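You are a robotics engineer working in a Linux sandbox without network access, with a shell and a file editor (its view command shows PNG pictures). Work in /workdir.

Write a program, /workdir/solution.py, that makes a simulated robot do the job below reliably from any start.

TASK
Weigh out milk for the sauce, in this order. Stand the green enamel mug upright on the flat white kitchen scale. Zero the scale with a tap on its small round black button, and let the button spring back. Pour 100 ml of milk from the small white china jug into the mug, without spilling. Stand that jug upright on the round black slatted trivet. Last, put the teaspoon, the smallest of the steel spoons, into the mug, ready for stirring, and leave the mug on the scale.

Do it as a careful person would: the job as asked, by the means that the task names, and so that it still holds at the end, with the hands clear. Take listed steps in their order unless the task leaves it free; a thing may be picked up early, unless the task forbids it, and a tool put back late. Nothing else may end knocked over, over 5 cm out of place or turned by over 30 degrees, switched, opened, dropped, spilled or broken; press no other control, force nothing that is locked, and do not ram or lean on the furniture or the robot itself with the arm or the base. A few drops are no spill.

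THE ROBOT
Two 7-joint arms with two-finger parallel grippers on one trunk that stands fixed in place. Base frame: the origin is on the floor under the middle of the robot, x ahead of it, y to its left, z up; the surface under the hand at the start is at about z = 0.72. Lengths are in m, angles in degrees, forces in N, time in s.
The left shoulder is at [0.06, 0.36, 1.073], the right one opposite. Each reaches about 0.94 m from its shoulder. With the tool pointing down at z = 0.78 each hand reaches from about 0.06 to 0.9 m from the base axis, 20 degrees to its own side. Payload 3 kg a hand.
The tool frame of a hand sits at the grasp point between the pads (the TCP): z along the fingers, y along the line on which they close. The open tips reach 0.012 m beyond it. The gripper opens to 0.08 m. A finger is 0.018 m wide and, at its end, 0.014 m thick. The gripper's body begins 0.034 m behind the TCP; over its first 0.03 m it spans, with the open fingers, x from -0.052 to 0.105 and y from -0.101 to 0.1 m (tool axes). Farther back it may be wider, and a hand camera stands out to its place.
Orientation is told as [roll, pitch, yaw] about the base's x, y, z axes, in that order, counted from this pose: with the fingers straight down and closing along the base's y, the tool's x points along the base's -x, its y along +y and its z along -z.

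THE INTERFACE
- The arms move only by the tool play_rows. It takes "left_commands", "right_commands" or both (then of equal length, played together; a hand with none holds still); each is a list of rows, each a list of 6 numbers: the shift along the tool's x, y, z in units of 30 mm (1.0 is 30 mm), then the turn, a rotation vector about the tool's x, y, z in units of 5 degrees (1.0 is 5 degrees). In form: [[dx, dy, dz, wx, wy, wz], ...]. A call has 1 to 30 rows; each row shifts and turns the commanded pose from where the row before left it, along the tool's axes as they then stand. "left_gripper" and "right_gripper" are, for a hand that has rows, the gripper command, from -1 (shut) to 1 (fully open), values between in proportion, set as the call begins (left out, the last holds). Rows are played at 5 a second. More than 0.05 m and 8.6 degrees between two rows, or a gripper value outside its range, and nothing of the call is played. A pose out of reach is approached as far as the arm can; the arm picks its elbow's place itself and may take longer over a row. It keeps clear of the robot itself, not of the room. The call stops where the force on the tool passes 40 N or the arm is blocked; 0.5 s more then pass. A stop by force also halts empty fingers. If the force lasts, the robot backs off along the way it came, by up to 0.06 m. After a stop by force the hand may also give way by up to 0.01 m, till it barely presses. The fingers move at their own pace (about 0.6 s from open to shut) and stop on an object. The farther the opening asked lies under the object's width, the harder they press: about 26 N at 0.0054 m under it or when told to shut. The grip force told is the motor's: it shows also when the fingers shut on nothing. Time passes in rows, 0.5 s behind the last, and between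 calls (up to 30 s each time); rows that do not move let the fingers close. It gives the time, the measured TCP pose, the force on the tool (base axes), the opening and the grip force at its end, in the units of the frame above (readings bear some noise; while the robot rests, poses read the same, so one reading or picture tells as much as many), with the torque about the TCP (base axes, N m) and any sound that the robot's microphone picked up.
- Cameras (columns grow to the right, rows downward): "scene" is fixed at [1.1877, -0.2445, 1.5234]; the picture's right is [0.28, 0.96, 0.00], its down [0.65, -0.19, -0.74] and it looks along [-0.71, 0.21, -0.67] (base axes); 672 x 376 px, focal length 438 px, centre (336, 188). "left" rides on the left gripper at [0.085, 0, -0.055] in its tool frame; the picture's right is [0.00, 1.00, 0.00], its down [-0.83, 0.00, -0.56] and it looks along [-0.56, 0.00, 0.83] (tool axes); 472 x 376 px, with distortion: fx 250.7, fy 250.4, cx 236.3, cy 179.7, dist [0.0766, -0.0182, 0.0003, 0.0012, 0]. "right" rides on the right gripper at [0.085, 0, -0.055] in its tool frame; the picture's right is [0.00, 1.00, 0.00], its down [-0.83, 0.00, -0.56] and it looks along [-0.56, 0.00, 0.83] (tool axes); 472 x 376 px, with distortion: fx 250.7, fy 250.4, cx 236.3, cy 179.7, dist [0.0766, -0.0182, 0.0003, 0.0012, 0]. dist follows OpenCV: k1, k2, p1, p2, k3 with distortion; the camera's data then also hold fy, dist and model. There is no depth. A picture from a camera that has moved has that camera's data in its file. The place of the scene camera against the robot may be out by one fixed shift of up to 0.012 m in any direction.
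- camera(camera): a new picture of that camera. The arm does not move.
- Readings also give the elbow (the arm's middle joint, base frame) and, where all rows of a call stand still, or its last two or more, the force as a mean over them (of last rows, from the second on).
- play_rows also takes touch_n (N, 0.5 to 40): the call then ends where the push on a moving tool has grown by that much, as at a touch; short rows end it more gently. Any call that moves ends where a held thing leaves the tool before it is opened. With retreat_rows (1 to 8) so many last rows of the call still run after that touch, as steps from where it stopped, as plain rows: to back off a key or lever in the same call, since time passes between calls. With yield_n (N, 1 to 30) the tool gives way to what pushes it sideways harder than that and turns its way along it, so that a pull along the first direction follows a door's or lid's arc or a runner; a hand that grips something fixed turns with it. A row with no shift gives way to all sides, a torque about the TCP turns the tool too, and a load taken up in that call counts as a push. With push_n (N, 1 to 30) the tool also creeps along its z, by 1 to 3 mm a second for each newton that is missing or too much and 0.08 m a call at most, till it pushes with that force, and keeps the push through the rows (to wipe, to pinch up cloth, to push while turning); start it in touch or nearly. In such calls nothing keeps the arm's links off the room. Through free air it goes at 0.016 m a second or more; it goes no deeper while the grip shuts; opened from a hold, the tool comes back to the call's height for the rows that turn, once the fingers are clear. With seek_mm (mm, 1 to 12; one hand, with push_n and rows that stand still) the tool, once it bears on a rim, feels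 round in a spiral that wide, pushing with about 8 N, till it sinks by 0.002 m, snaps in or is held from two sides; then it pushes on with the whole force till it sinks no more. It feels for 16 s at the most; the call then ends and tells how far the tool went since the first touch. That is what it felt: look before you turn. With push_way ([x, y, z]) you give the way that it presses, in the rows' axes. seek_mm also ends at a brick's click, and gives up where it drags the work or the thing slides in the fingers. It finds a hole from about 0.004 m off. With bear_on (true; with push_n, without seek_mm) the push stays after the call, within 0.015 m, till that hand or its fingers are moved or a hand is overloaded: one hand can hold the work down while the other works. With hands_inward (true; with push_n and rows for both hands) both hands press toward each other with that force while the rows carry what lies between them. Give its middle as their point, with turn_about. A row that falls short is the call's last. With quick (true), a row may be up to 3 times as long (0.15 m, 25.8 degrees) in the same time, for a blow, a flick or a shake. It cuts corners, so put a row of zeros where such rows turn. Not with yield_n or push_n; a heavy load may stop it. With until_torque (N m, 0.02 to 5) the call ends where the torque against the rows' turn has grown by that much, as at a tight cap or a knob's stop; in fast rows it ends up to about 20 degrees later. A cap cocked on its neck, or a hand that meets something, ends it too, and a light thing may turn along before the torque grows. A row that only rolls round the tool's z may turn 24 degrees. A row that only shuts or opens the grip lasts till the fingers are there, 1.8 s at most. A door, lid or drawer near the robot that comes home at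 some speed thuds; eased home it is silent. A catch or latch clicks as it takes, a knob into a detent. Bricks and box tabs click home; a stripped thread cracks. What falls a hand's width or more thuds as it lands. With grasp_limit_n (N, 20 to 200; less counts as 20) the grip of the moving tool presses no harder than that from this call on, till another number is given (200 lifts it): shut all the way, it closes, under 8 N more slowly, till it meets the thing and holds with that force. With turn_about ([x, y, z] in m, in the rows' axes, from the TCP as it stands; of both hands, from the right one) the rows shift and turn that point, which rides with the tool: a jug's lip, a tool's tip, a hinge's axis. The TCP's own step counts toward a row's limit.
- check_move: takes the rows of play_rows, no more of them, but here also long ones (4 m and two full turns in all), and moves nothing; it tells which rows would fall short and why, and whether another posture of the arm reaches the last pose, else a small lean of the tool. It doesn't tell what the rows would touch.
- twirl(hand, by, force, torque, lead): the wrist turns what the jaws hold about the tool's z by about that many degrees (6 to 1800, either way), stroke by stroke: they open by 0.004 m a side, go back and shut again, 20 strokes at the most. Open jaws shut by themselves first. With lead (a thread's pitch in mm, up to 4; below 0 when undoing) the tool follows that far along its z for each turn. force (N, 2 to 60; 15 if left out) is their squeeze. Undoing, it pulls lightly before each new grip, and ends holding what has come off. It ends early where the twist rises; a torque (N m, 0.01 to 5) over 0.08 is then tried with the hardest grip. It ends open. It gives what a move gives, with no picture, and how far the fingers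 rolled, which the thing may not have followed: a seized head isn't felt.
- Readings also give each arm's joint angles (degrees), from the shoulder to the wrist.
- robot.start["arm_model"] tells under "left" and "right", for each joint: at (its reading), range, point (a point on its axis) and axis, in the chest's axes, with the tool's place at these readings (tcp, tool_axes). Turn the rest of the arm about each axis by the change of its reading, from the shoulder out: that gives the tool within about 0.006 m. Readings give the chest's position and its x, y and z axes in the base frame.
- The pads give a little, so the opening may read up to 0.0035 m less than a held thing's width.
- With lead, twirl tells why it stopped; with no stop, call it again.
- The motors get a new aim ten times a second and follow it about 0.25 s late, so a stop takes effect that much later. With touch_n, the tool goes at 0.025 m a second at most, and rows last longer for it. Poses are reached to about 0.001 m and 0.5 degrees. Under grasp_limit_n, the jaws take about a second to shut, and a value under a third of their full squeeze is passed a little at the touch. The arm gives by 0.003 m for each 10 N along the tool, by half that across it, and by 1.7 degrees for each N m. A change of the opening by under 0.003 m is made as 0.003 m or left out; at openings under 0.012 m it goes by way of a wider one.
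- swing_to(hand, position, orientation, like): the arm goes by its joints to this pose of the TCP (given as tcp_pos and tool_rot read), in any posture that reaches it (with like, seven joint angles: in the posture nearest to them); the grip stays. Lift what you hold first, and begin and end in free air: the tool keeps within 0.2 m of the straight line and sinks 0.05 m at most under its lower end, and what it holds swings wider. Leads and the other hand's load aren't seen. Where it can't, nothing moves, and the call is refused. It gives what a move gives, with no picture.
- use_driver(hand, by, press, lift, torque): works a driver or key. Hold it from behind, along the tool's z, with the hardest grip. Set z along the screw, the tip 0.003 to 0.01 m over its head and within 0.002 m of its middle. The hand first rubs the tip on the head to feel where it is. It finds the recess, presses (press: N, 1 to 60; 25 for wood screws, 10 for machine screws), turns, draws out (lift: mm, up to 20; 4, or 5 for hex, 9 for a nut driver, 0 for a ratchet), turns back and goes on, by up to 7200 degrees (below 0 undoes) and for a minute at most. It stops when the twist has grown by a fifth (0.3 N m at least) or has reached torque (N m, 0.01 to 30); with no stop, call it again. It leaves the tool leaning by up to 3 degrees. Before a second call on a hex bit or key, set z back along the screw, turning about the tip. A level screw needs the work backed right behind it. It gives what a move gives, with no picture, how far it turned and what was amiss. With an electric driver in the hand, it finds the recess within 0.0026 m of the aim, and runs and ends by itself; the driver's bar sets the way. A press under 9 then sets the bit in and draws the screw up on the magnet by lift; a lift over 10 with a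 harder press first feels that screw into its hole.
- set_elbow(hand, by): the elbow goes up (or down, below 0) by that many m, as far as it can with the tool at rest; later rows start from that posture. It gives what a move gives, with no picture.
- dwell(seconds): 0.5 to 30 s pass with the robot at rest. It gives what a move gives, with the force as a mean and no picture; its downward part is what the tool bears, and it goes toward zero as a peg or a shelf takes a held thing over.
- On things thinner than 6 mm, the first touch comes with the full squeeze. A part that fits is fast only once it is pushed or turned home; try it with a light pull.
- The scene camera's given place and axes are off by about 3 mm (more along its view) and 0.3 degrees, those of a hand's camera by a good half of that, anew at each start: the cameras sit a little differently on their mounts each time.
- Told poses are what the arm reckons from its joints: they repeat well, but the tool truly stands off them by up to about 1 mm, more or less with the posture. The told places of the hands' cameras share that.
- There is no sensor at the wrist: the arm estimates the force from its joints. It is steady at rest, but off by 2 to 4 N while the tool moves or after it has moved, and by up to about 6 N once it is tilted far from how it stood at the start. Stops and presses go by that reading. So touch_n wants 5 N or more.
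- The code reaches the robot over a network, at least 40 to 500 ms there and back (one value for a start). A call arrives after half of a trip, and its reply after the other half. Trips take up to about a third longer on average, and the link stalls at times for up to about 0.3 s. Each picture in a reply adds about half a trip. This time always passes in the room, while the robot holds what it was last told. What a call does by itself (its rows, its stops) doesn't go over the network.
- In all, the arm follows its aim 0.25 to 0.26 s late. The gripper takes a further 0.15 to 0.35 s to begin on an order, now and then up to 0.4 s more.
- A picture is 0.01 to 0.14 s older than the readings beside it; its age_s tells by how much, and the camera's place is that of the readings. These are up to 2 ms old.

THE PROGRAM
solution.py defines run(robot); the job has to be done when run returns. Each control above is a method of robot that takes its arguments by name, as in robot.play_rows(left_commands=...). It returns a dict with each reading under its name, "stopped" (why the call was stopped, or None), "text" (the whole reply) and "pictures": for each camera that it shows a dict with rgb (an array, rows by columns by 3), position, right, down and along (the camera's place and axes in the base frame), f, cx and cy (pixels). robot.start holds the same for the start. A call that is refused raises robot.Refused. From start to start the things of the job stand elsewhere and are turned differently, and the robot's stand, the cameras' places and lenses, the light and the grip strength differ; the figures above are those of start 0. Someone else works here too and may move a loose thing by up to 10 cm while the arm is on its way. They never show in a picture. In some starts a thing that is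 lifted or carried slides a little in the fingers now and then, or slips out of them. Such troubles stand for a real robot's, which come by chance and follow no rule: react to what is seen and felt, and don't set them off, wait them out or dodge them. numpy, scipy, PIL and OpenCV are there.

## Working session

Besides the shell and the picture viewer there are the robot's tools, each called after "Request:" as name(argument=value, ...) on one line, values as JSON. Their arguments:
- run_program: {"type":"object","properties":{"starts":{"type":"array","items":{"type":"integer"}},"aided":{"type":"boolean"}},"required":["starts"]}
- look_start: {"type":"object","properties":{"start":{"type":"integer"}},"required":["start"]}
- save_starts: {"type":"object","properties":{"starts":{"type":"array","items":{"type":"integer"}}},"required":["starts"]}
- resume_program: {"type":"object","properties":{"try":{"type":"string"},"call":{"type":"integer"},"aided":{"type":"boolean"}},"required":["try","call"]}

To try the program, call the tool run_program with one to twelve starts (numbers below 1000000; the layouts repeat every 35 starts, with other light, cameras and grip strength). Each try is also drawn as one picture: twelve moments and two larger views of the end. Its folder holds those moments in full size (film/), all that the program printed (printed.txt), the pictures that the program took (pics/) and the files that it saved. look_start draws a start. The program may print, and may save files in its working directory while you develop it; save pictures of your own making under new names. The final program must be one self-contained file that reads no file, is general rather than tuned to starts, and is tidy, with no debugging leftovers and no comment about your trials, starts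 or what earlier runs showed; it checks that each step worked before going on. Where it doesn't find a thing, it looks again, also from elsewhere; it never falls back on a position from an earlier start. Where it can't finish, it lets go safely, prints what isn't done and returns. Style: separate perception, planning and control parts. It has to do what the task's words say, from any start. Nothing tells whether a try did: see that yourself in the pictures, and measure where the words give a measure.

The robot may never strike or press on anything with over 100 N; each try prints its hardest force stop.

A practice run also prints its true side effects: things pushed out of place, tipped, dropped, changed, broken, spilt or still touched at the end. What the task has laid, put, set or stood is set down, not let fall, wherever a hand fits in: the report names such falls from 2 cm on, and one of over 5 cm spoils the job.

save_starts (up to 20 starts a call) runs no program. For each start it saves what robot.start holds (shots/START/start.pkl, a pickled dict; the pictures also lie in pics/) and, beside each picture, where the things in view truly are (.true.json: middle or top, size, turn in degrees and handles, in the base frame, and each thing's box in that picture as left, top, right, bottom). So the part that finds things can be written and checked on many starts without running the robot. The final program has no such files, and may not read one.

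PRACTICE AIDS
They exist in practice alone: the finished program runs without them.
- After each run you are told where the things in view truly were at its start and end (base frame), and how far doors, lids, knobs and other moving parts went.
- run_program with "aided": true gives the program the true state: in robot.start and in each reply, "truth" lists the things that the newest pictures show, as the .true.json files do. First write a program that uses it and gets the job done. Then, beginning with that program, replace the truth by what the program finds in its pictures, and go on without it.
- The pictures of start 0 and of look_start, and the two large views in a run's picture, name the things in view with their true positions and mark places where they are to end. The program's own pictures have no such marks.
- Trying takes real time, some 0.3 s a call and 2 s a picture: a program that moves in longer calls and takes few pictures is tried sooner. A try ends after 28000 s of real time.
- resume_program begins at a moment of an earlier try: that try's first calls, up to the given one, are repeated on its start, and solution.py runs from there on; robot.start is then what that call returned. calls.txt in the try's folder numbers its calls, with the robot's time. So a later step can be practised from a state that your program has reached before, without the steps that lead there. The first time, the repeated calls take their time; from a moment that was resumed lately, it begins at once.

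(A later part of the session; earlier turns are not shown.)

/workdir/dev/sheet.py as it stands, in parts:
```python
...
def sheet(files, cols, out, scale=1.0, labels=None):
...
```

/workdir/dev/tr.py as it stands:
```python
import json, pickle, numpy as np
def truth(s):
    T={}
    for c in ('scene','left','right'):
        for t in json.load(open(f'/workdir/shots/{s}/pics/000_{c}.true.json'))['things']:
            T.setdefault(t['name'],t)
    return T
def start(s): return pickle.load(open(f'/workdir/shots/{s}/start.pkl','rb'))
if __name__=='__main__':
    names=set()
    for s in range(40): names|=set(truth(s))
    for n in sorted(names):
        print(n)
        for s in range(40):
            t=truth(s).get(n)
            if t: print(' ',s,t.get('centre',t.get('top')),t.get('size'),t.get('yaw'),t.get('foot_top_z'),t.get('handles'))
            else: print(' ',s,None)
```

```bash
cd /workdir; python3 -c "
import sys; sys.path.insert(0,'dev')
from tr import *
for s in range(40):
    d=start(s); p=d['pictures']
    print(s,d['left_tcp_pos'],d['left_tool_rot'],d['right_tcp_pos'],d['right_tool_rot'],'S',p['scene']['position'],p['scene']['f'],p['scene']['rgb'].shape[:2],'L',p['left']['f'],p['left']['rgb'].shape[:2],d['chest position'][2], d['arm_model']['left']['point'][0])
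"
```

```text
0 [0.431, 0.3345, 1.0711] [0.0, 0.0, 0.0] [0.5701, -0.1181, 1.1281] [0.0, 0.0, 0.0] S [ 1.1877 -0.2445  1.5234] 438.4 (376, 672) L 250.7 (376, 472) 1.0731 [0.06, 0.36, 0.0]
1 [0.5684, 0.2639, 1.0396] [0.0, -0.1, 0.0] [0.4963, -0.1585, 1.0885] [0.0, 0.0, -0.1] S [1.027  0.1526 1.5308] 373.1 (376, 672) L 250.7 (376, 472) 1.0729 [0.06, 0.36, 0.0]
2 [0.5637, 0.2482, 1.1334] [0.0, 0.0, -0.1] [0.6312, -0.1792, 1.1297] [0.0, 0.0, -0.1] S [ 0.1561 -1.0238  1.586 ] 495.7 (376, 672) L 250.7 (376, 472) 1.073 [0.06, 0.36, 0.0]
3 [0.5875, 0.2591, 1.0488] [0.0, -0.1, 0.0] [0.5196, -0.1503, 1.0367] [0.0, 0.0, -0.2] S [ 1.2126 -0.4842  1.3894] 498.2 (376, 672) L 250.7 (376, 472) 1.0728 [0.06, 0.36, 0.0]
4 [0.5703, 0.258, 1.0528] [0.0, -0.1, 0.1] [0.5036, -0.1367, 1.0611] [0.0, 0.0, 0.0] S [ 0.3051 -0.9934  1.6926] 516.5 (376, 672) L 250.7 (376, 472) 1.0729 [0.06, 0.36, 0.0]
5 [0.4891, 0.3562, 1.0948] [0.0, 0.0, -0.1] [0.5414, -0.0961, 1.1052] [0.0, 0.0, 0.0] S [0.2479 0.7442 1.4672] 357.2 (376, 672) L 250.7 (376, 472) 1.0729 [0.06, 0.36, 0.0]
6 [0.4464, 0.4193, 1.0957] [0.0, 0.0, -0.1] [0.5763, 0.0326, 1.0882] [0.0, 0.0, 0.0] S [ 0.5532 -0.4971  1.6369] 441.5 (376, 672) L 250.7 (376, 472) 1.0731 [0.06, 0.36, 0.0]
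7 [0.4639, 0.2623, 1.1283] [0.0, 0.0, 0.0] [0.5168, -0.1566, 1.0426] [0.0, 0.1, 0.0] S [0.1246 0.6533 1.4626] 427.2 (376, 672) L 250.7 (376, 472) 1.0731 [0.06, 0.36, 0.0]
8 [0.6391, 0.2024, 1.1119] [0.0, 0.0, 0.0] [0.5132, -0.2117, 1.0388] [0.0, 0.0, 0.0] S [ 1.0725 -0.4706  1.648 ] 492.4 (376, 672) L 250.7 (376, 472) 1.073 [0.06, 0.36, 0.0]
9 [0.518, 0.1794, 1.0404] [0.0, 0.0, -0.1] [0.5898, -0.2658, 1.1374] [0.0, 0.0, 0.0] S [ 1.081  -0.008   1.6195] 392.8 (376, 672) L 250.7 (376, 472) 1.0729 [0.06, 0.36, 0.0]
10 [0.4407, 0.2874, 1.1236] [0.0, 0.0, 0.0] [0.6266, -0.1304, 1.1345] [0.0, 0.0, 0.0] S [0.9681 0.5492 1.5933] 435.1 (376, 672) L 250.7 (376, 472) 1.0729 [0.06, 0.36, 0.0]
11 [0.5307, 0.2016, 1.0553] [0.0, 0.0, -0.2] [0.5803, -0.3202, 1.119] [0.0, -0.1, 0.0] S [ 0.3674 -0.7636  1.4439] 415.7 (376, 672) L 250.7 (376, 472) 1.073 [0.06, 0.36, 0.0]
12 [0.5085, 0.3112, 1.0679] [0.0, 0.0, 0.0] [0.5787, -0.1825, 1.0374] [0.0, 0.0, -0.1] S [ 0.2237 -0.7907  1.4581] 351.2 (376, 672) L 250.7 (376, 472) 1.0731 [0.06, 0.36, 0.0]
13 [0.3907, 0.3526, 1.118] [0.0, 0.0, 0.0] [0.5869, -0.13, 1.0528] [-0.1, 0.0, 0.0] S [0.7033 0.7249 1.4155] 431.7 (376, 672) L 250.7 (376, 472) 1.073 [0.06, 0.36, 0.0]
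14 [0.5711, 0.3463, 1.094] [-0.1, 0.2, -0.2] [0.557, -0.1758, 1.1187] [0.0, 0.0, 0.0] S [ 0.3118 -0.792   1.4557] 337.0 (376, 672) L 250.7 (376, 472) 1.0729 [0.06, 0.36, 0.0]
15 [0.4658, 0.2923, 1.0936] [0.0, 0.0, 0.0] [0.4085, -0.0411, 1.0599] [0.0, 0.0, 0.0] S [ 0.9025 -0.6382  1.5159] 418.2 (376, 672) L 250.7 (376, 472) 1.073 [0.06, 0.36, 0.0]
16 [0.4363, 0.3166, 1.1265] [0.1, 0.0, 0.0] [0.6642, -0.11, 1.1239] [0.0, 0.0, 0.0] S [0.1115 0.678  1.3783] 391.5 (376, 672) L 250.7 (376, 472) 1.073 [0.06, 0.36, 0.0]
17 [0.5035, 0.2297, 1.0918] [0.0, 0.0, 0.0] [0.631, -0.175, 1.0788] [-0.1, 0.0, 0.1] S [0.3209 0.7945 1.4   ] 350.9 (376, 672) L 250.7 (376, 472) 1.073 [0.06, 0.36, 0.0]
18 [0.4981, 0.266, 1.1294] [0.0, 0.0, -0.1] [0.6371, -0.204, 1.069] [0.0, 0.0, 0.0] S [0.5183 0.8031 1.4583] 364.5 (376, 672) L 250.7 (376, 472) 1.0727 [0.06, 0.36, 0.0]
19 [0.4956, 0.3355, 1.0968] [0.0, -0.1, -0.1] [0.5902, -0.2062, 1.0533] [0.1, 0.0, -0.1] S [ 0.9596 -0.5603  1.4692] 450.3 (376, 672) L 250.7 (376, 472) 1.073 [0.06, 0.36, 0.0]
20 [0.4752, 0.217, 1.0562] [0.0, 0.0, -0.1] [0.5932, -0.1384, 1.0873] [-0.1, -0.1, 0.3] S [1.1018 0.417  1.5274] 375.5 (376, 672) L 250.7 (376, 472) 1.0729 [0.06, 0.36, 0.0]
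21 [0.3807, 0.4143, 1.1165] [0.0, 0.0, 0.0] [0.5287, -0.0598, 1.1325] [0.0, 0.0, 0.0] S [0.6834 0.658  1.7159] 347.4 (376, 672) L 250.7 (376, 472) 1.0729 [0.06, 0.36, 0.0]
22 [0.5509, 0.4164, 1.0425] [0.0, 0.0, 0.0] [0.4057, -0.063, 1.0885] [0.0, 0.0, 0.0] S [ 0.8284 -0.3921  1.7207] 516.5 (376, 672) L 250.7 (376, 472) 1.0729 [0.06, 0.36, 0.0]
23 [0.4937, 0.4249, 1.0811] [0.0, 0.0, 0.0] [0.6618, -0.134, 1.0392] [0.0, 0.0, 0.0] S [ 0.1624 -0.835   1.3871] 344.3 (376, 672) L 250.7 (376, 472) 1.0728 [0.06, 0.36, 0.0]
24 [0.5314, 0.2949, 1.1295] [0.0, 0.0, 0.0] [0.5878, -0.1099, 1.0441] [0.0, 0.0, -0.1] S [ 0.25   -0.8288  1.3975] 442.3 (376, 672) L 250.7 (376, 472) 1.073 [0.06, 0.36, 0.0]
25 [0.4063, 0.3298, 1.1076] [0.0, 0.0, 0.0] [0.5098, -0.0987, 1.0726] [0.1, -0.1, -0.1] S [0.6868 0.6801 1.6711] 389.4 (376, 672) L 250.7 (376, 472) 1.073 [0.06, 0.36, 0.0]
26 [0.5135, 0.2599, 1.0429] [0.0, 0.0, 0.0] [0.4901, -0.2121, 1.0613] [0.0, 0.0, -0.1] S [1.0509 0.0368 1.5344] 398.1 (376, 672) L 250.7 (376, 472) 1.0732 [0.06, 0.36, 0.0]
27 [0.5126, 0.2506, 1.06] [0.0, -0.1, 0.1] [0.5645, -0.139, 1.0858] [0.0, 0.0, 0.0] S [ 0.254  -0.8109  1.4764] 354.3 (376, 672) L 250.7 (376, 472) 1.0728 [0.06, 0.36, 0.0]
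28 [0.5806, 0.2886, 1.0791] [0.0, 0.0, 0.0] [0.5496, -0.1532, 1.0942] [0.0, 0.0, 0.0] S [0.9462 0.324  1.5896] 373.1 (376, 672) L 250.7 (376, 472) 1.0732 [0.06, 0.36, 0.0]
29 [0.4697, 0.4023, 1.089] [0.0, 0.0, 0.0] [0.6323, -0.0061, 1.0782] [0.0, 0.0, -0.1] S [ 0.689  -0.9339  1.6857] 516.5 (376, 672) L 250.7 (376, 472) 1.0731 [0.06, 0.36, 0.0]
30 [0.4592, 0.3281, 1.048] [-0.1, 0.1, 0.1] [0.4067, -0.0578, 1.0695] [0.0, 0.0, 0.0] S [0.1362 0.8211 1.487 ] 445.8 (376, 672) L 250.7 (376, 472) 1.0729 [0.06, 0.36, 0.0]
31 [0.5658, 0.3465, 1.1392] [0.0, 0.0, 0.0] [0.5374, -0.2387, 1.0319] [0.0, 0.0, 0.0] S [ 1.0603 -1.0317  1.5714] 516.5 (376, 672) L 250.7 (376, 472) 1.073 [0.06, 0.36, 0.0]
32 [0.5507, 0.2568, 1.139] [0.0, 0.0, 0.0] [0.5714, -0.1474, 1.1304] [0.0, 0.0, 0.0] S [ 0.2797 -0.8269  1.4709] 340.3 (376, 672) L 250.7 (376, 472) 1.0728 [0.06, 0.36, 0.0]
33 [0.5186, 0.3699, 1.0571] [0.0, 0.1, 0.0] [0.6748, -0.1847, 1.1252] [0.0, 0.0, 0.0] S [1.0767 0.2748 1.6576] 407.0 (376, 672) L 250.7 (376, 472) 1.0728 [0.06, 0.36, 0.0]
34 [0.5452, 0.4055, 1.1001] [0.0, 0.0, 0.0] [0.66, -0.0246, 1.0543] [0.0, 0.1, -0.1] S [ 0.7975 -1.0743  1.681 ] 516.5 (376, 672) L 250.7 (376, 472) 1.073 [0.06, 0.36, 0.0]
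35 [0.5315, 0.3379, 1.1083] [0.0, 0.0, -0.1] [0.6518, -0.1268, 1.1203] [0.0, 0.0, -0.1] S [ 0.2166 -0.6969  1.4311] 350.4 (376, 672) L 250.7 (376, 472) 1.073 [0.06, 0.36, 0.0]
36 [0.5379, 0.3327, 1.107] [0.0, 0.0, -0.1] [0.5987, -0.2165, 1.0987] [0.0, 0.0, -0.1] S [ 0.1438 -0.7448  1.5798] 361.0 (376, 672) L 250.7 (376, 472) 1.0729 [0.06, 0.36, 0.0]
37 [0.4987, 0.3319, 1.1381] [0.0, -0.1, -0.1] [0.5528, -0.1962, 1.1148] [0.0, 0.0, -0.1] S [0.9637 0.155  1.665 ] 359.9 (376, 672) L 250.7 (376, 472) 1.0729 [0.06, 0.36, 0.0]
38 [0.4775, 0.217, 1.1147] [0.0, 0.0, 0.0] [0.5736, -0.2095, 1.0753] [0.0, 0.0, 0.0] S [ 1.0779 -0.4455  1.5568] 459.9 (376, 672) L 250.7 (376, 472) 1.0731 [0.06, 0.36, 0.0]
39 [0.5524, 0.3132, 1.0412] [0.0, 0.0, -0.1] [0.5902, -0.192, 1.0979] [0.0, 0.0, 0.0] S [0.2069 0.7788 1.4771] 343.0 (376, 672) L 250.7 (376, 472) 1.0729 [0.06, 0.36, 0.0]
```

```bash
cd /workdir; python3 - <<'E'
import sys; sys.path.insert(0,'dev')
from tr import *; from sheet import sheet
import cv2
def crops(name,cams,n,pad=12,size=200):
    out=[]
    for s in range(40):
        for c in cams:
            for t in json.load(open(f'shots/{s}/pics/000_{c}.true.json'))['things']:
                if t['name']==name and 'box' in t:
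                    im=cv2.imread(f'shots/{s}/pics/000_{c}.png'); l,tp,r,b=t['box']
                    if l<0 or tp<0 or r>im.shape[1] or b>im.shape[0]: continue
                    h=max(r-l,b-tp)//2+pad
                    p=cv2.getRectSubPix(im,(2*h,2*h),((l+r)/2,(tp+b)/2))
                    out.append((h,cv2.resize(p,(size,size),interpolation=cv2.INTER_CUBIC),f'{s}{c[0]}'))
    out.sort(key=lambda a:-a[0])
    return out[:n]
A=crops('milk jug',['scene'],7,4)+crops('milk jug',['left','right'],7,4)+crops('enamel mug',['scene'],7,4)+crops('enamel mug',['left','right'],7,4)+crops('teaspoon',['left'],7,4)
sheet([a[1] for a in A],7,'view/a.png',labels=[a[2] for a in A])
E
```

```text
(no output)
```

View /workdir/view/a.png

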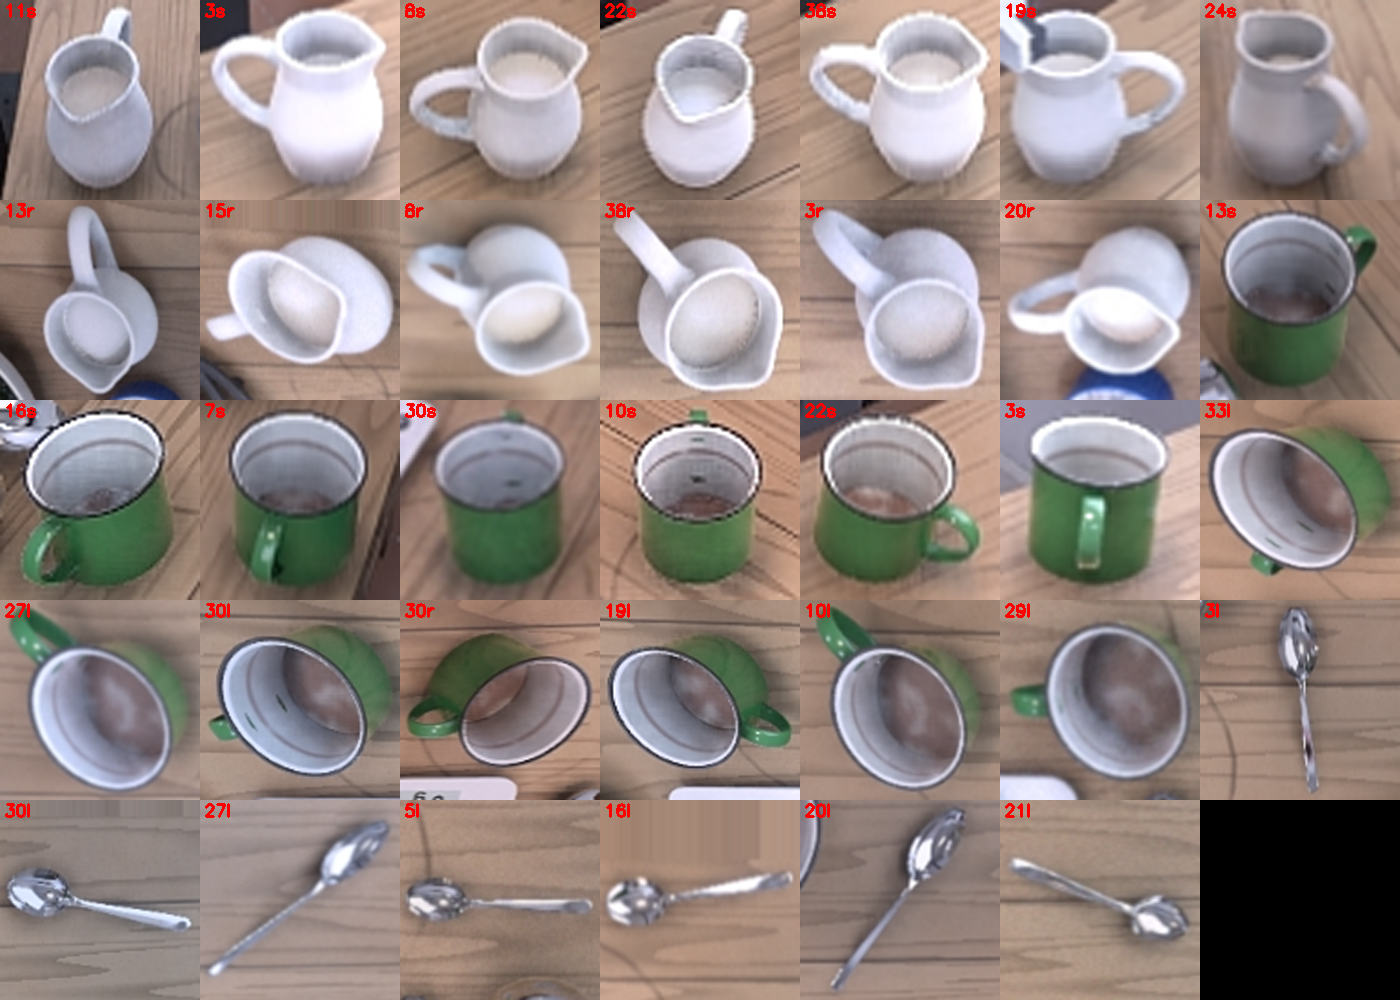

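```bash
cd /workdir; cat > dev/base.py <<'E'
import numpy as np, cv2, pickle, time
from scipy.spatial.transform import Rotation as Rot
R0=np.diag([-1.,1,-1])
CAM_P=np.array([0.085,0,-0.055])
CAM_R=np.array([[0,1,0],[-0.8266,0,-0.5628],[-0.5628,0,0.8266]]).T
def rpy2R(r): return Rot.from_euler('xyz',r,degrees=True).as_matrix()@R0
def R2rpy(R): return Rot.from_matrix(R@R0).as_euler('xyz',degrees=True)
def Rz(a): return Rot.from_euler('z',a,degrees=True).as_matrix()
def Ry(a): return Rot.from_euler('y',a,degrees=True).as_matrix()
def Rx(a): return Rot.from_euler('x',a,degrees=True).as_matrix()
def ori(yaw,lean=0): return Rz(yaw)@Ry(-lean)@R0   # lean>0: wrist toward camera side
def dirv(a): return np.array([np.cos(np.radians(a)),np.sin(np.radians(a)),0])
class Bot:
    def __init__(s,robot):
        s.r=robot; s.last=dict(robot.start); s.log=[]; s.n=0
    def pose(s,h): return np.array(s.last[h+'_tcp_pos'],float), rpy2R(s.last[h+'_tool_rot'])
    def call(s,name,**k):
        r=getattr(s.r,name)(**k)
        s.last.update({a:b for a,b in r.items()})
        s.log.append((name,k,{a:b for a,b in r.items() if a not in('pictures',)}))
        return r
    def rows(s,h,poses,start=None):
        p,R=start or s.pose(h); out=[]
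        for q,Q in poses:
            out.append(list(R.T@(q-p)/0.03)+list(Rot.from_matrix(R.T@Q).as_rotvec(degrees=True)/5)); p,R=q,Q
        return [[float(x) for x in r] for r in out]
    def line(s,a,b,step=0.04,turn=8):
        (p,R),(q,Q)=a,b
        w=Rot.from_matrix(R.T@Q).as_rotvec()
        n=max(1,int(np.ceil(max(np.linalg.norm(q-p)/step,np.degrees(np.linalg.norm(w))/turn))))
        return [(p+(q-p)*i/n,R@Rot.from_rotvec(w*i/n).as_matrix()) for i in range(1,n+1)]
    def play(s,h,poses,grip=None,**k):
        rows=s.rows(h,poses)
        for i in range(0,len(rows),30):
            kw={h+'_commands':rows[i:i+30]}
            if grip is not None: kw[h+'_gripper']=grip
            r=s.call('play_rows',**kw,**k)
            if r['stopped']: print('STOPPED',r['stopped']); break
        return r
    def move(s,h,p,R=None,step=0.04,turn=8,**k):
        a=s.pose(h); R=a[1] if R is None else R
        r=s.play(h,s.line(a,(np.array(p,float),R),step,turn),**k)
        q,Q=s.pose(h)
        e=np.linalg.norm(q-p); w=np.degrees(Rot.from_matrix(Q.T@R).magnitude())
        if e>0.002 or w>1: print('  off',h,np.round(q-p,4),round(w,1))
        return r
    def grip(s,h,g,n=5,**k): return s.call('play_rows',**{h+'_commands':[[0]*6]*n,h+'_gripper':g},**k)
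    def swing(s,h,p,R,like=None):
        k={} if like is None else {'like':[float(x) for x in like]}
        return s.call('swing_to',hand=h,position=[float(x) for x in p],orientation=[float(x) for x in R2rpy(R)],**k)
    def snap(s,c,tag):
        r=s.r.camera(camera=c); p=r['pictures'][c]
        s.n+=1
        pickle.dump({'pic':p,'truth':r.get('truth'),'state':{a:b for a,b in s.last.items() if a not in('pictures','arm_model','truth')}},open(f'{tag}_{c}.pkl','wb'))
        return r
    def show(s,h,tag=''):
        l=s.last; print(tag,'t',l['t'],l[h+'_tcp_pos'],l[h+'_tool_rot'],'F',l[h+'_force'],'M',l[h+'_moment'],'w',l[h+'_gripper_width'],l[h+'_grasp_force'],'q',l[h+'_joint angles'])
    def dump(s): pickle.dump(s.log,open('log.pkl','wb'))
def view(target,yaw,lean,dist,off=0):
    R=ori(yaw,lean); C=R@CAM_R
    d=C@np.array([0,np.sin(np.radians(-off)),np.cos(np.radians(off))])
    return np.array(target)-d*dist-R@CAM_P,R
E
cat > dev/e1.py <<'E'
def run(robot):
    b=Bot(robot); T={t['name']:t for t in robot.start['truth']}
    print(list(T))
    jug=np.array(T['milk jug']['centre']); mug=np.array(T['enamel mug']['centre']); sp=np.array(T['teaspoon']['centre'])
    btn=np.array(T['kitchen scale tare button']['centre']); tri=np.array(T['trivet']['top'])
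    r=b.move('left',[0.45,0.45,1.1],ori(0)); print(r['text']); print(r.keys(), r['pictures'].keys())
    r=robot.check_move(right_commands=b.rows('right',[(np.array([0.6,0,0.9]),ori(0)),(np.array([0.9,0.2,0.9]),ori(0))])); print(r)
    def go(h,pose,tag):
        p,R=pose; a=b.pose(h)
        print(tag,np.round(p,3))
        z=max(a[0][2],p[2],0.9)
        b.play(h,b.line(a,(np.r_[a[0][:2],z],a[1]))+b.line((np.r_[a[0][:2],z],a[1]),(np.r_[p[:2],z],R))+b.line((np.r_[p[:2],z],R),(p,R)))
        b.show(h); b.snap(h,tag)
    go('right',view(tri,0,-30,0.25,5),'tri0')
    go('right',view(tri,0,10,0.22,5),'tri1')
    go('right',view(jug,30,-30,0.22,5),'jug0')
    go('right',view(jug,40,0,0.2,10),'jug1')
    go('right',view(jug,-50,10,0.2,10),'jug2')
    go('right',view(jug,0,35,0.2,0),'jug3')
    go('right',view(jug,45,35,0.2,0),'jug4')
    go('right',view(jug,90,30,0.2,0),'jug5')
    go('right',view(jug,130,20,0.2,0),'jug6')
    go('right',view(jug,90,-20,0.2,0),'jug7')
    go('right',(np.array([0.45,-0.25,1.05]),ori(0)),'home')
    go('left',view(jug,-50,35,0.19,0),'jug8')
    go('left',view(mug,-20,-30,0.22,5),'mug0')
    go('left',view(mug,0,30,0.2,0),'mug1')
    go('left',view(mug,-83,30,0.22,0),'mug2')
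    go('left',view(sp,-50,-30,0.2,5),'sp0')
    go('left',view(sp,-50,30,0.18,0),'sp1')
    go('left',view(btn+[0.06,0.05,0],0,-20,0.28,5),'sc0')
    go('left',view(btn+[0,0.05,0],0,0,0.16,5),'sc1')
    go('left',(np.array([0.5,0.1,0.98]),ori(0)),'pose')
    for i,y in enumerate((0,45,90)):
        b.move('left',[0.5,0.1,0.98],ori(-y))
        if i==0: b.move('right',*view([0.5,0.1,1.02],70,50,0.36,0))
        b.show('left'); b.show('right'); b.snap('right',f'hand{i}'); b.snap('scene',f'hand{i}')
    b.dump()
E
cat dev/base.py dev/e1.py > solution.py
```

```text
(no output)
```

Request:
run_program(starts=[0], aided=true)

```text
start 0: the program ran to its end; ended at 71 s after 52 calls; force stops 0; side effects: none; picture: runs/003_start0/film.png
truly, at the start (base frame, m): enamel mug middle [0.486, 0.269, 0.76], turned -173.0 degrees; kitchen scale pan top [0.793, 0.095, 0.738], turned -90.0 degrees; kitchen scale tare button middle [0.689, 0.04, 0.739], slid to -0.0 (shut 0.0, open 0.002); milk jug middle [0.439, 0.046, 0.77], turned -140.0 degrees; trivet top [0.566, -0.355, 0.738], turned 111.0 degrees; teaspoon middle [0.486, 0.389, 0.727], turned -141.0 degrees; groundnut bowl middle [0.725, -0.1, 0.754], turned 180.0 degrees; ladle middle [0.81, 0.35, 0.764], turned 180.0 degrees
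truly, at the end (base frame, m): enamel mug middle [0.46, 0.197, 0.76], turned -173.0 degrees; kitchen scale pan top [0.793, 0.095, 0.738], turned -90.0 degrees; kitchen scale tare button middle [0.689, 0.04, 0.739], slid to -0.0 (shut 0.0, open 0.002); milk jug middle [0.439, 0.046, 0.77], turned -140.0 degrees; trivet top [0.566, -0.355, 0.738], turned 111.0 degrees; teaspoon middle [0.486, 0.389, 0.727], turned -141.0 degrees; kitchen scale middle [0.775, 0.095, 0.729], turned -90.0 degrees; groundnut bowl middle [0.725, -0.1, 0.754], turned 180.0 degrees; serving spoon middle [0.81, 0.25, 0.731], turned 180.0 degrees; ladle middle [0.81, 0.35, 0.764], turned 180.0 degrees; trivet middle [0.566, -0.355, 0.729], turned 111.0 degrees
truly, parts that move: kitchen scale tare button slides from 0 (shut) to 2 (open) mm: -0 at the start, -0 to -0 on the way, -0 at the end; left table drawer slides from 0 (shut) to 320 (open) mm: 0 at the start, 0 to 0 on the way, 0 at the end
9 [0.3905, 0.1045, 0.8412] [0.0, -35.3, -50.0] F [0.5, 1.5, 1.1] M [-0.01, -0.04, -0.13] w 0.08 0.1 q [-53.0, -36.0, 104.0, 155.1, 131.3, 35.0, -112.2]
mug0 [0.532 0.252 0.89 ]
 t 39.0 [0.5322, 0.2521, 0.8896] [0.2, 30.3, -20.2] F [1.6, -1.0, 1.5] M [0.04, 0.08, 0.06] w 0.08 0.0 q [-105.3, -46.7, 112.2, 114.1, 33.6, 82.5, -33.0]
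mug1 [0.407 0.269 0.842]
 t 42.0 [0.4065, 0.2684, 0.8419] [-0.1, -30.3, 0.3] F [1.8, 0.8, 2.7] M [0.08, 0.34, 0.09] w 0.08 0.0 q [-58.3, -46.6, 105.2, 161.5, 128.6, 24.0, -67.6]
mug2 [0.474 0.365 0.85 ]
 t 45.8 [0.4746, 0.3647, 0.8503] [-0.3, -30.1, -82.9] F [-1.4, 0.4, 2.2] M [0.07, -0.22, 0.12] w 0.08 0.0 q [-117.9, -20.4, 110.8, 146.6, 69.6, 53.7, -146.4]
sp0 [0.517 0.352 0.837]
 t 49.3 [0.5169, 0.3523, 0.8367] [0.0, 30.1, -49.9] F [1.0, 0.4, 3.1] M [-0.21, 0.03, 0.21] w 0.08 0.2 q [-99.9, -59.9, 108.1, 127.3, 40.3, 64.4, -71.4]
sp1 [0.447 0.436 0.8  ]
 t 52.8 [0.4465, 0.4359, 0.8003] [-0.2, -30.0, -50.1] F [-1.1, -3.1, 2.7] M [0.32, -0.06, 0.06] w 0.08 0.2 q [-79.9, 27.8, 63.7, 154.9, 62.2, 4.1, -133.3]
sc0 [0.765 0.09  0.935]
 t 57.5 [0.7519, 0.104, 0.9341] [-0.9, 17.8, -2.2] F [0.3, -1.3, 2.0] M [0.08, 0.08, -0.11] w 0.08 0.1 q [-146.9, -74.2, 123.0, 29.2, 56.8, 106.5, 7.3]
sc1 [0.696 0.09  0.824]
 t 60.1 [0.6952, 0.0904, 0.8241] [0.2, 0.2, 0.0] F [0.0, -1.5, 1.8] M [0.18, -0.03, -0.1] w 0.08 0.0 q [-111.0, -67.3, 117.7, 88.5, 63.9, 65.4, -8.0]
pose [0.5  0.1  0.98]
 t 62.9 [0.5005, 0.1004, 0.9797] [-0.3, -0.3, 0.0] F [0.1, 1.4, 2.5] M [-0.1, -0.02, 0.01] w 0.08 0.1 q [-64.3, -48.8, 86.6, 128.4, 54.3, 67.8, -6.9]
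 t 66.7 [0.4999, 0.0997, 0.9797] [0.4, 0.1, 0.0] F [1.7, 0.6, 2.4] M [-0.01, 0.2, 0.07] w 0.08 0.0 q [-64.5, -49.0, 86.8, 127.9, 53.7, 68.4, -6.4]
 t 66.7 [0.4106, -0.1447, 1.0848] [-0.4, -50.2, 70.6] F [-2.0, -0.3, -2.7] M [0.37, -0.03, -0.27] w 0.08 0.0 q [-102.7, 24.7, 114.0, 139.3, -138.0, -31.5, 85.0]
 t 68.8 [0.5005, 0.1004, 0.9796] [0.0, 0.0, -45.1] F [2.4, 0.0, 2.0] M [0.0, 0.26, 0.03] w 0.08 0.1 q [-63.6, -38.8, 88.6, 129.2, 45.6, 61.3, -46.7]
 t 68.8 [0.4105, -0.145, 1.0849] [-0.5, -50.2, 70.7] F [-2.9, -0.5, -3.7] M [0.45, -0.1, -0.34] w 0.08 0.0 q [-102.7, 24.7, 114.1, 139.3, -138.1, -31.5, 85.0]
 t 71.0 [0.4994, 0.0996, 0.9801] [-0.2, -0.2, -90.1] F [1.4, 0.3, 0.9] M [-0.04, 0.17, 0.07] w 0.08 0.0 q [-62.7, -28.9, 90.0, 130.3, 36.1, 55.7, -85.2]
 t 71.0 [0.4105, -0.1451, 1.0848] [-0.5, -50.2, 70.7] F [-2.8, -0.3, -3.9] M [0.46, -0.12, -0.32] w 0.08 0.1 q [-102.7, 24.7, 114.1, 139.3, -138.1, -31.5, 85.0]
```

```bash
cd /workdir; ls runs/003_start0 | tr '\n' ' '; head -c 4500 runs/003_start0/printed.txt | cut -c1-900; head -8 runs/003_start0/calls.txt | cut -c1-200; cat > dev/pk.py <<'E'
import pickle,cv2,numpy as np
def load(f):
    d=pickle.load(open(f,'rb')); return d
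def bgr(f): return np.ascontiguousarray(load(f)['pic']['rgb'][:,:,::-1])
E
python3 - <<'E'
import sys; sys.path.insert(0,'dev')
from pk import *; from sheet import sheet; import glob,os
fs=sorted(glob.glob('runs/003_start0/jug*.pkl'))+sorted(glob.glob('runs/003_start0/mug*.pkl'))
sheet([bgr(f) for f in fs],4,'view/a.png',labels=[os.path.basename(f) for f in fs])
fs=[f for k in('sp','sc','tri','hand*_right') for f in sorted(glob.glob(f'runs/003_start0/{k}*.pkl'))]
sheet([bgr(f) for f in fs],3,'view/b.png',labels=[os.path.basename(f) for f in fs])
E
```

```text
calls.txt film film.png hand0_right.pkl hand0_scene.pkl hand1_right.pkl hand1_scene.pkl hand2_right.pkl hand2_scene.pkl home_right.pkl jug0_right.pkl jug1_right.pkl jug2_right.pkl jug3_right.pkl jug4_right.pkl jug5_right.pkl jug6_right.pkl jug7_right.pkl jug8_left.pkl log.pkl mug0_left.pkl mug1_left.pkl mug2_left.pkl pics pose_left.pkl printed.txt sc0_left.pkl sc1_left.pkl solution.py sp0_left.pkl sp1_left.pkl tri0_right.pkl tri1_right.pkl ['enamel mug', 'kitchen scale pan', 'kitchen scale tare button', 'milk jug', 'trivet', 'teaspoon', 'groundnut bowl', 'ladle']
t: 1.4
left_tcp_pos: [0.4504, 0.4507, 1.0994]
left_tool_rot: [-0.2, 0.1, -0.1]
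left_force: [1.9, -0.2, 0.0]
left_moment: [0.04, 0.15, 0.05]
left_gripper_width: 0.08
left_grasp_force: 0.1
left_joint angles: [-3.4, -27.4, -8.8, 141.7, -4.3, 65.6, -9.5]
left_elbow: [-0.0141, 0.368, 1.3908]
right_tcp_pos: [0.5703, -0.1182, 1.128]
right_tool_rot: [0.0, 0.0, 0.0]
right_force: [-0.2, 0.3, -0.3]
right_moment: [-0.04, -0.07, -0.02]
right_gripper_width: 0.08
right_grasp_force: 0.0
right_joint angles: [17.8, 0.9, 7.7, 109.0, -0.1, 70.1, 25.5]
right_elbow: [0.139, -0.3229, 1.388]
left joints allow a turn about the tool's z of: [250.0, -190.0]
chest position: [0.0001, 0.0, 1.0731]
chest axes: [[1.0, 0.0001, -0.0002], [-0.0001, 1.0, 0.0001], [0.0002, -0.0001, 1.0]]
dict_keys(['stopped', 'text', 't', 'left_tcp_pos', 'left_tool_rot', 'left_force', 'left_moment', 'left_gripper_width', 'left_grasp_force', 'left_joint angles', 'left_elbow', 'right_tcp_pos', 'right_tool_rot', 'right_force', 'right_moment', 'right_gripper_width', 'right_grasp_force', 'right_joint angles', 'right_elbow', "left joints allow a turn about the tool's z of", 'chest position', 'chest axes', 'truth', 'pictures']) dict_keys([])
{'stopped': None, 'text': 'right hand would fall short: row 2 (row 2: the arm is stretched; short by 0.203 m and 0.0 degrees; no clear posture reaches the last pose from here)', 'right hand would fall short': 'row 2 (row 2: the arm is stretched; short by 0.203 m and 0.0 degrees; no clear posture reaches the last pose from here)', 'truth': [{'name': 'enamel mug', 'centre': [0.486, 0.269, 0.76], 'size': [0.118, 0.086, 0.08], 'yaw': -173.0, 'tilt': 0, 'foot_top_z': [0.72, 0.8], 'handles': [[0.43, 0.263, 0.771]]}, {'name': 'kitchen scale pan', 'top': [0.793, 0.095, 0.738], 'size': [0.146, 0.14], 'yaw': -90.0}, {'name': 'kitchen scale tare button', 'centre': [0.689, 0.04, 0.739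], 'handles': [[0.689, 0.04, 0.741]], 'moves': 'slides', 'axis': [0.0, 0.0, -1.0], 'now': -0.0, 'shut_open': [0.0, 0.002]}, {'name': 'milk jug', 'centre': [0.439, 0.046, 0.77], 'size': [0.115, 0.075, 0.1], 'yaw': -140.0
tri0 [ 0.615 -0.355  0.898]
 t 4.9 [0.6153, -0.3547, 0.8974] [-0.1, 30.0, -0.2] F [-2.3, -0.8, 0.3] M [0.16, -0.28, 0.14] w 0.08 0.1 q [2.9, 31.1, -2.8, 98.3, 1.5, 80.6, -0.4]
tri1 [ 0.52  -0.355  0.869]
 t 7.5 [0.5197, -0.3552, 0.8703] [0.3, -10.2, -0.1] F [0.1, -0.1, 1.6] M [0.05, 0.08, -0.1] w 0.08 0.2 q [3.6, 5.4, -2.8, 151.8, 1.9, 12.6, -0.9]
jug0 [0.481 0.07  0.9  ]
 t 10.8 [0.4802, 0.0709, 0.8971] [0.0, 30.3, 30.1] F [-1.2, -2.4, 2.5] M [0.16, -0.29, 0.07] w 0.08 0.0 q [30.2, 40.1, 17.1, 85.4, -2.9, 85.2, 17.2]
jug1 [0.441 0.048 0.897]
 t 12.8 [0.4414, 0.0469, 0.8984] [-0.1, -0.1, 40.2] F [-0.3, -0.2, -0.4] M [0.07, -0.14, -0.11] w 0.08 0.1 q [28.0, 16.8, 18.9, 125.5, -8.8, 38.8, 12.8]
jug2 [0.427 0.061 0.896]
 t 16.4 [0.4267, 0.0617, 0.8951] [-0.1, -9.9, -50.2] F [0.2, 0.2, 0.6] M [-0.01, 0.02, -0.13] w 0.08 0.1 q [47.2, 17.4, 3.7, 123.4, -16.1, 42.5, 113.2]
jug3 [0.353 0.046 0.845]
 t 19.8 [0.3541, 0.0453, 0.8449] [-0.2, -34.8, -0.2] F [0.2, 1.4, -0.6] M [-0.12, 0.08, -0.45] w 0.08 0.0 q [112.8, 25.9, -56.1, 141.8, -56.3, 11.3, 117.4]
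jug4 [ 0.378 -0.015  0.845]
 t 23.5 [0.3785, -0.0145, 0.8451] [0.0, -35.2, 45.3] F [-0.7, 0.4, -1.3] M [0.14, -0.08, -0.27] w 0.08 0.0 q [55.1, 19.4, -7.1, 158.6, -0.2, -33.0, 4.1]
jug5 [ 0.439 -0.033  0.852]
 t 26.5 [0.4388, -0.0324, 0.8508] [0.0, -29.9, 90.2] F [-2.6, -0.6, 0.1] M [0.23, -0.06, -0.03] w 0.08 0.1 q [9.8, 31.9, 14.5, 118.0, -132.3, -27.7, 69.1]
jug6 [ 0.48  -0.003  0.864]
 t 28.1 [0.4443, -0.0281, 0.8989] [-1.0, -28.3, 96.8] F [-3.5, -1.7, -1.7] M [0.27, -0.21, -0.17] w 0.08 0.0 q [-0.9, 32.2, 33.6, 109.6, -163.3, -32.7, 96.9]
jug7 [0.439 0.058 0.883]
 t 29.3 [0.4428, -0.0248, 0.8995] [-1.5, -27.2, 97.0] F [-1.8, -0.3, -1.8] M [0.24, -0.1, 0.02] w 0.08 0.1 q [1.1, 31.5, 32.3, 109.5, 
1 1.4 s play_rows
2 1.5 s check_move
3 4.9 s play_rows
4 5.2 s camera
5 7.5 s play_rows
6 7.6 s camera
7 10.8 s play_rows
8 11.0 s camera
```

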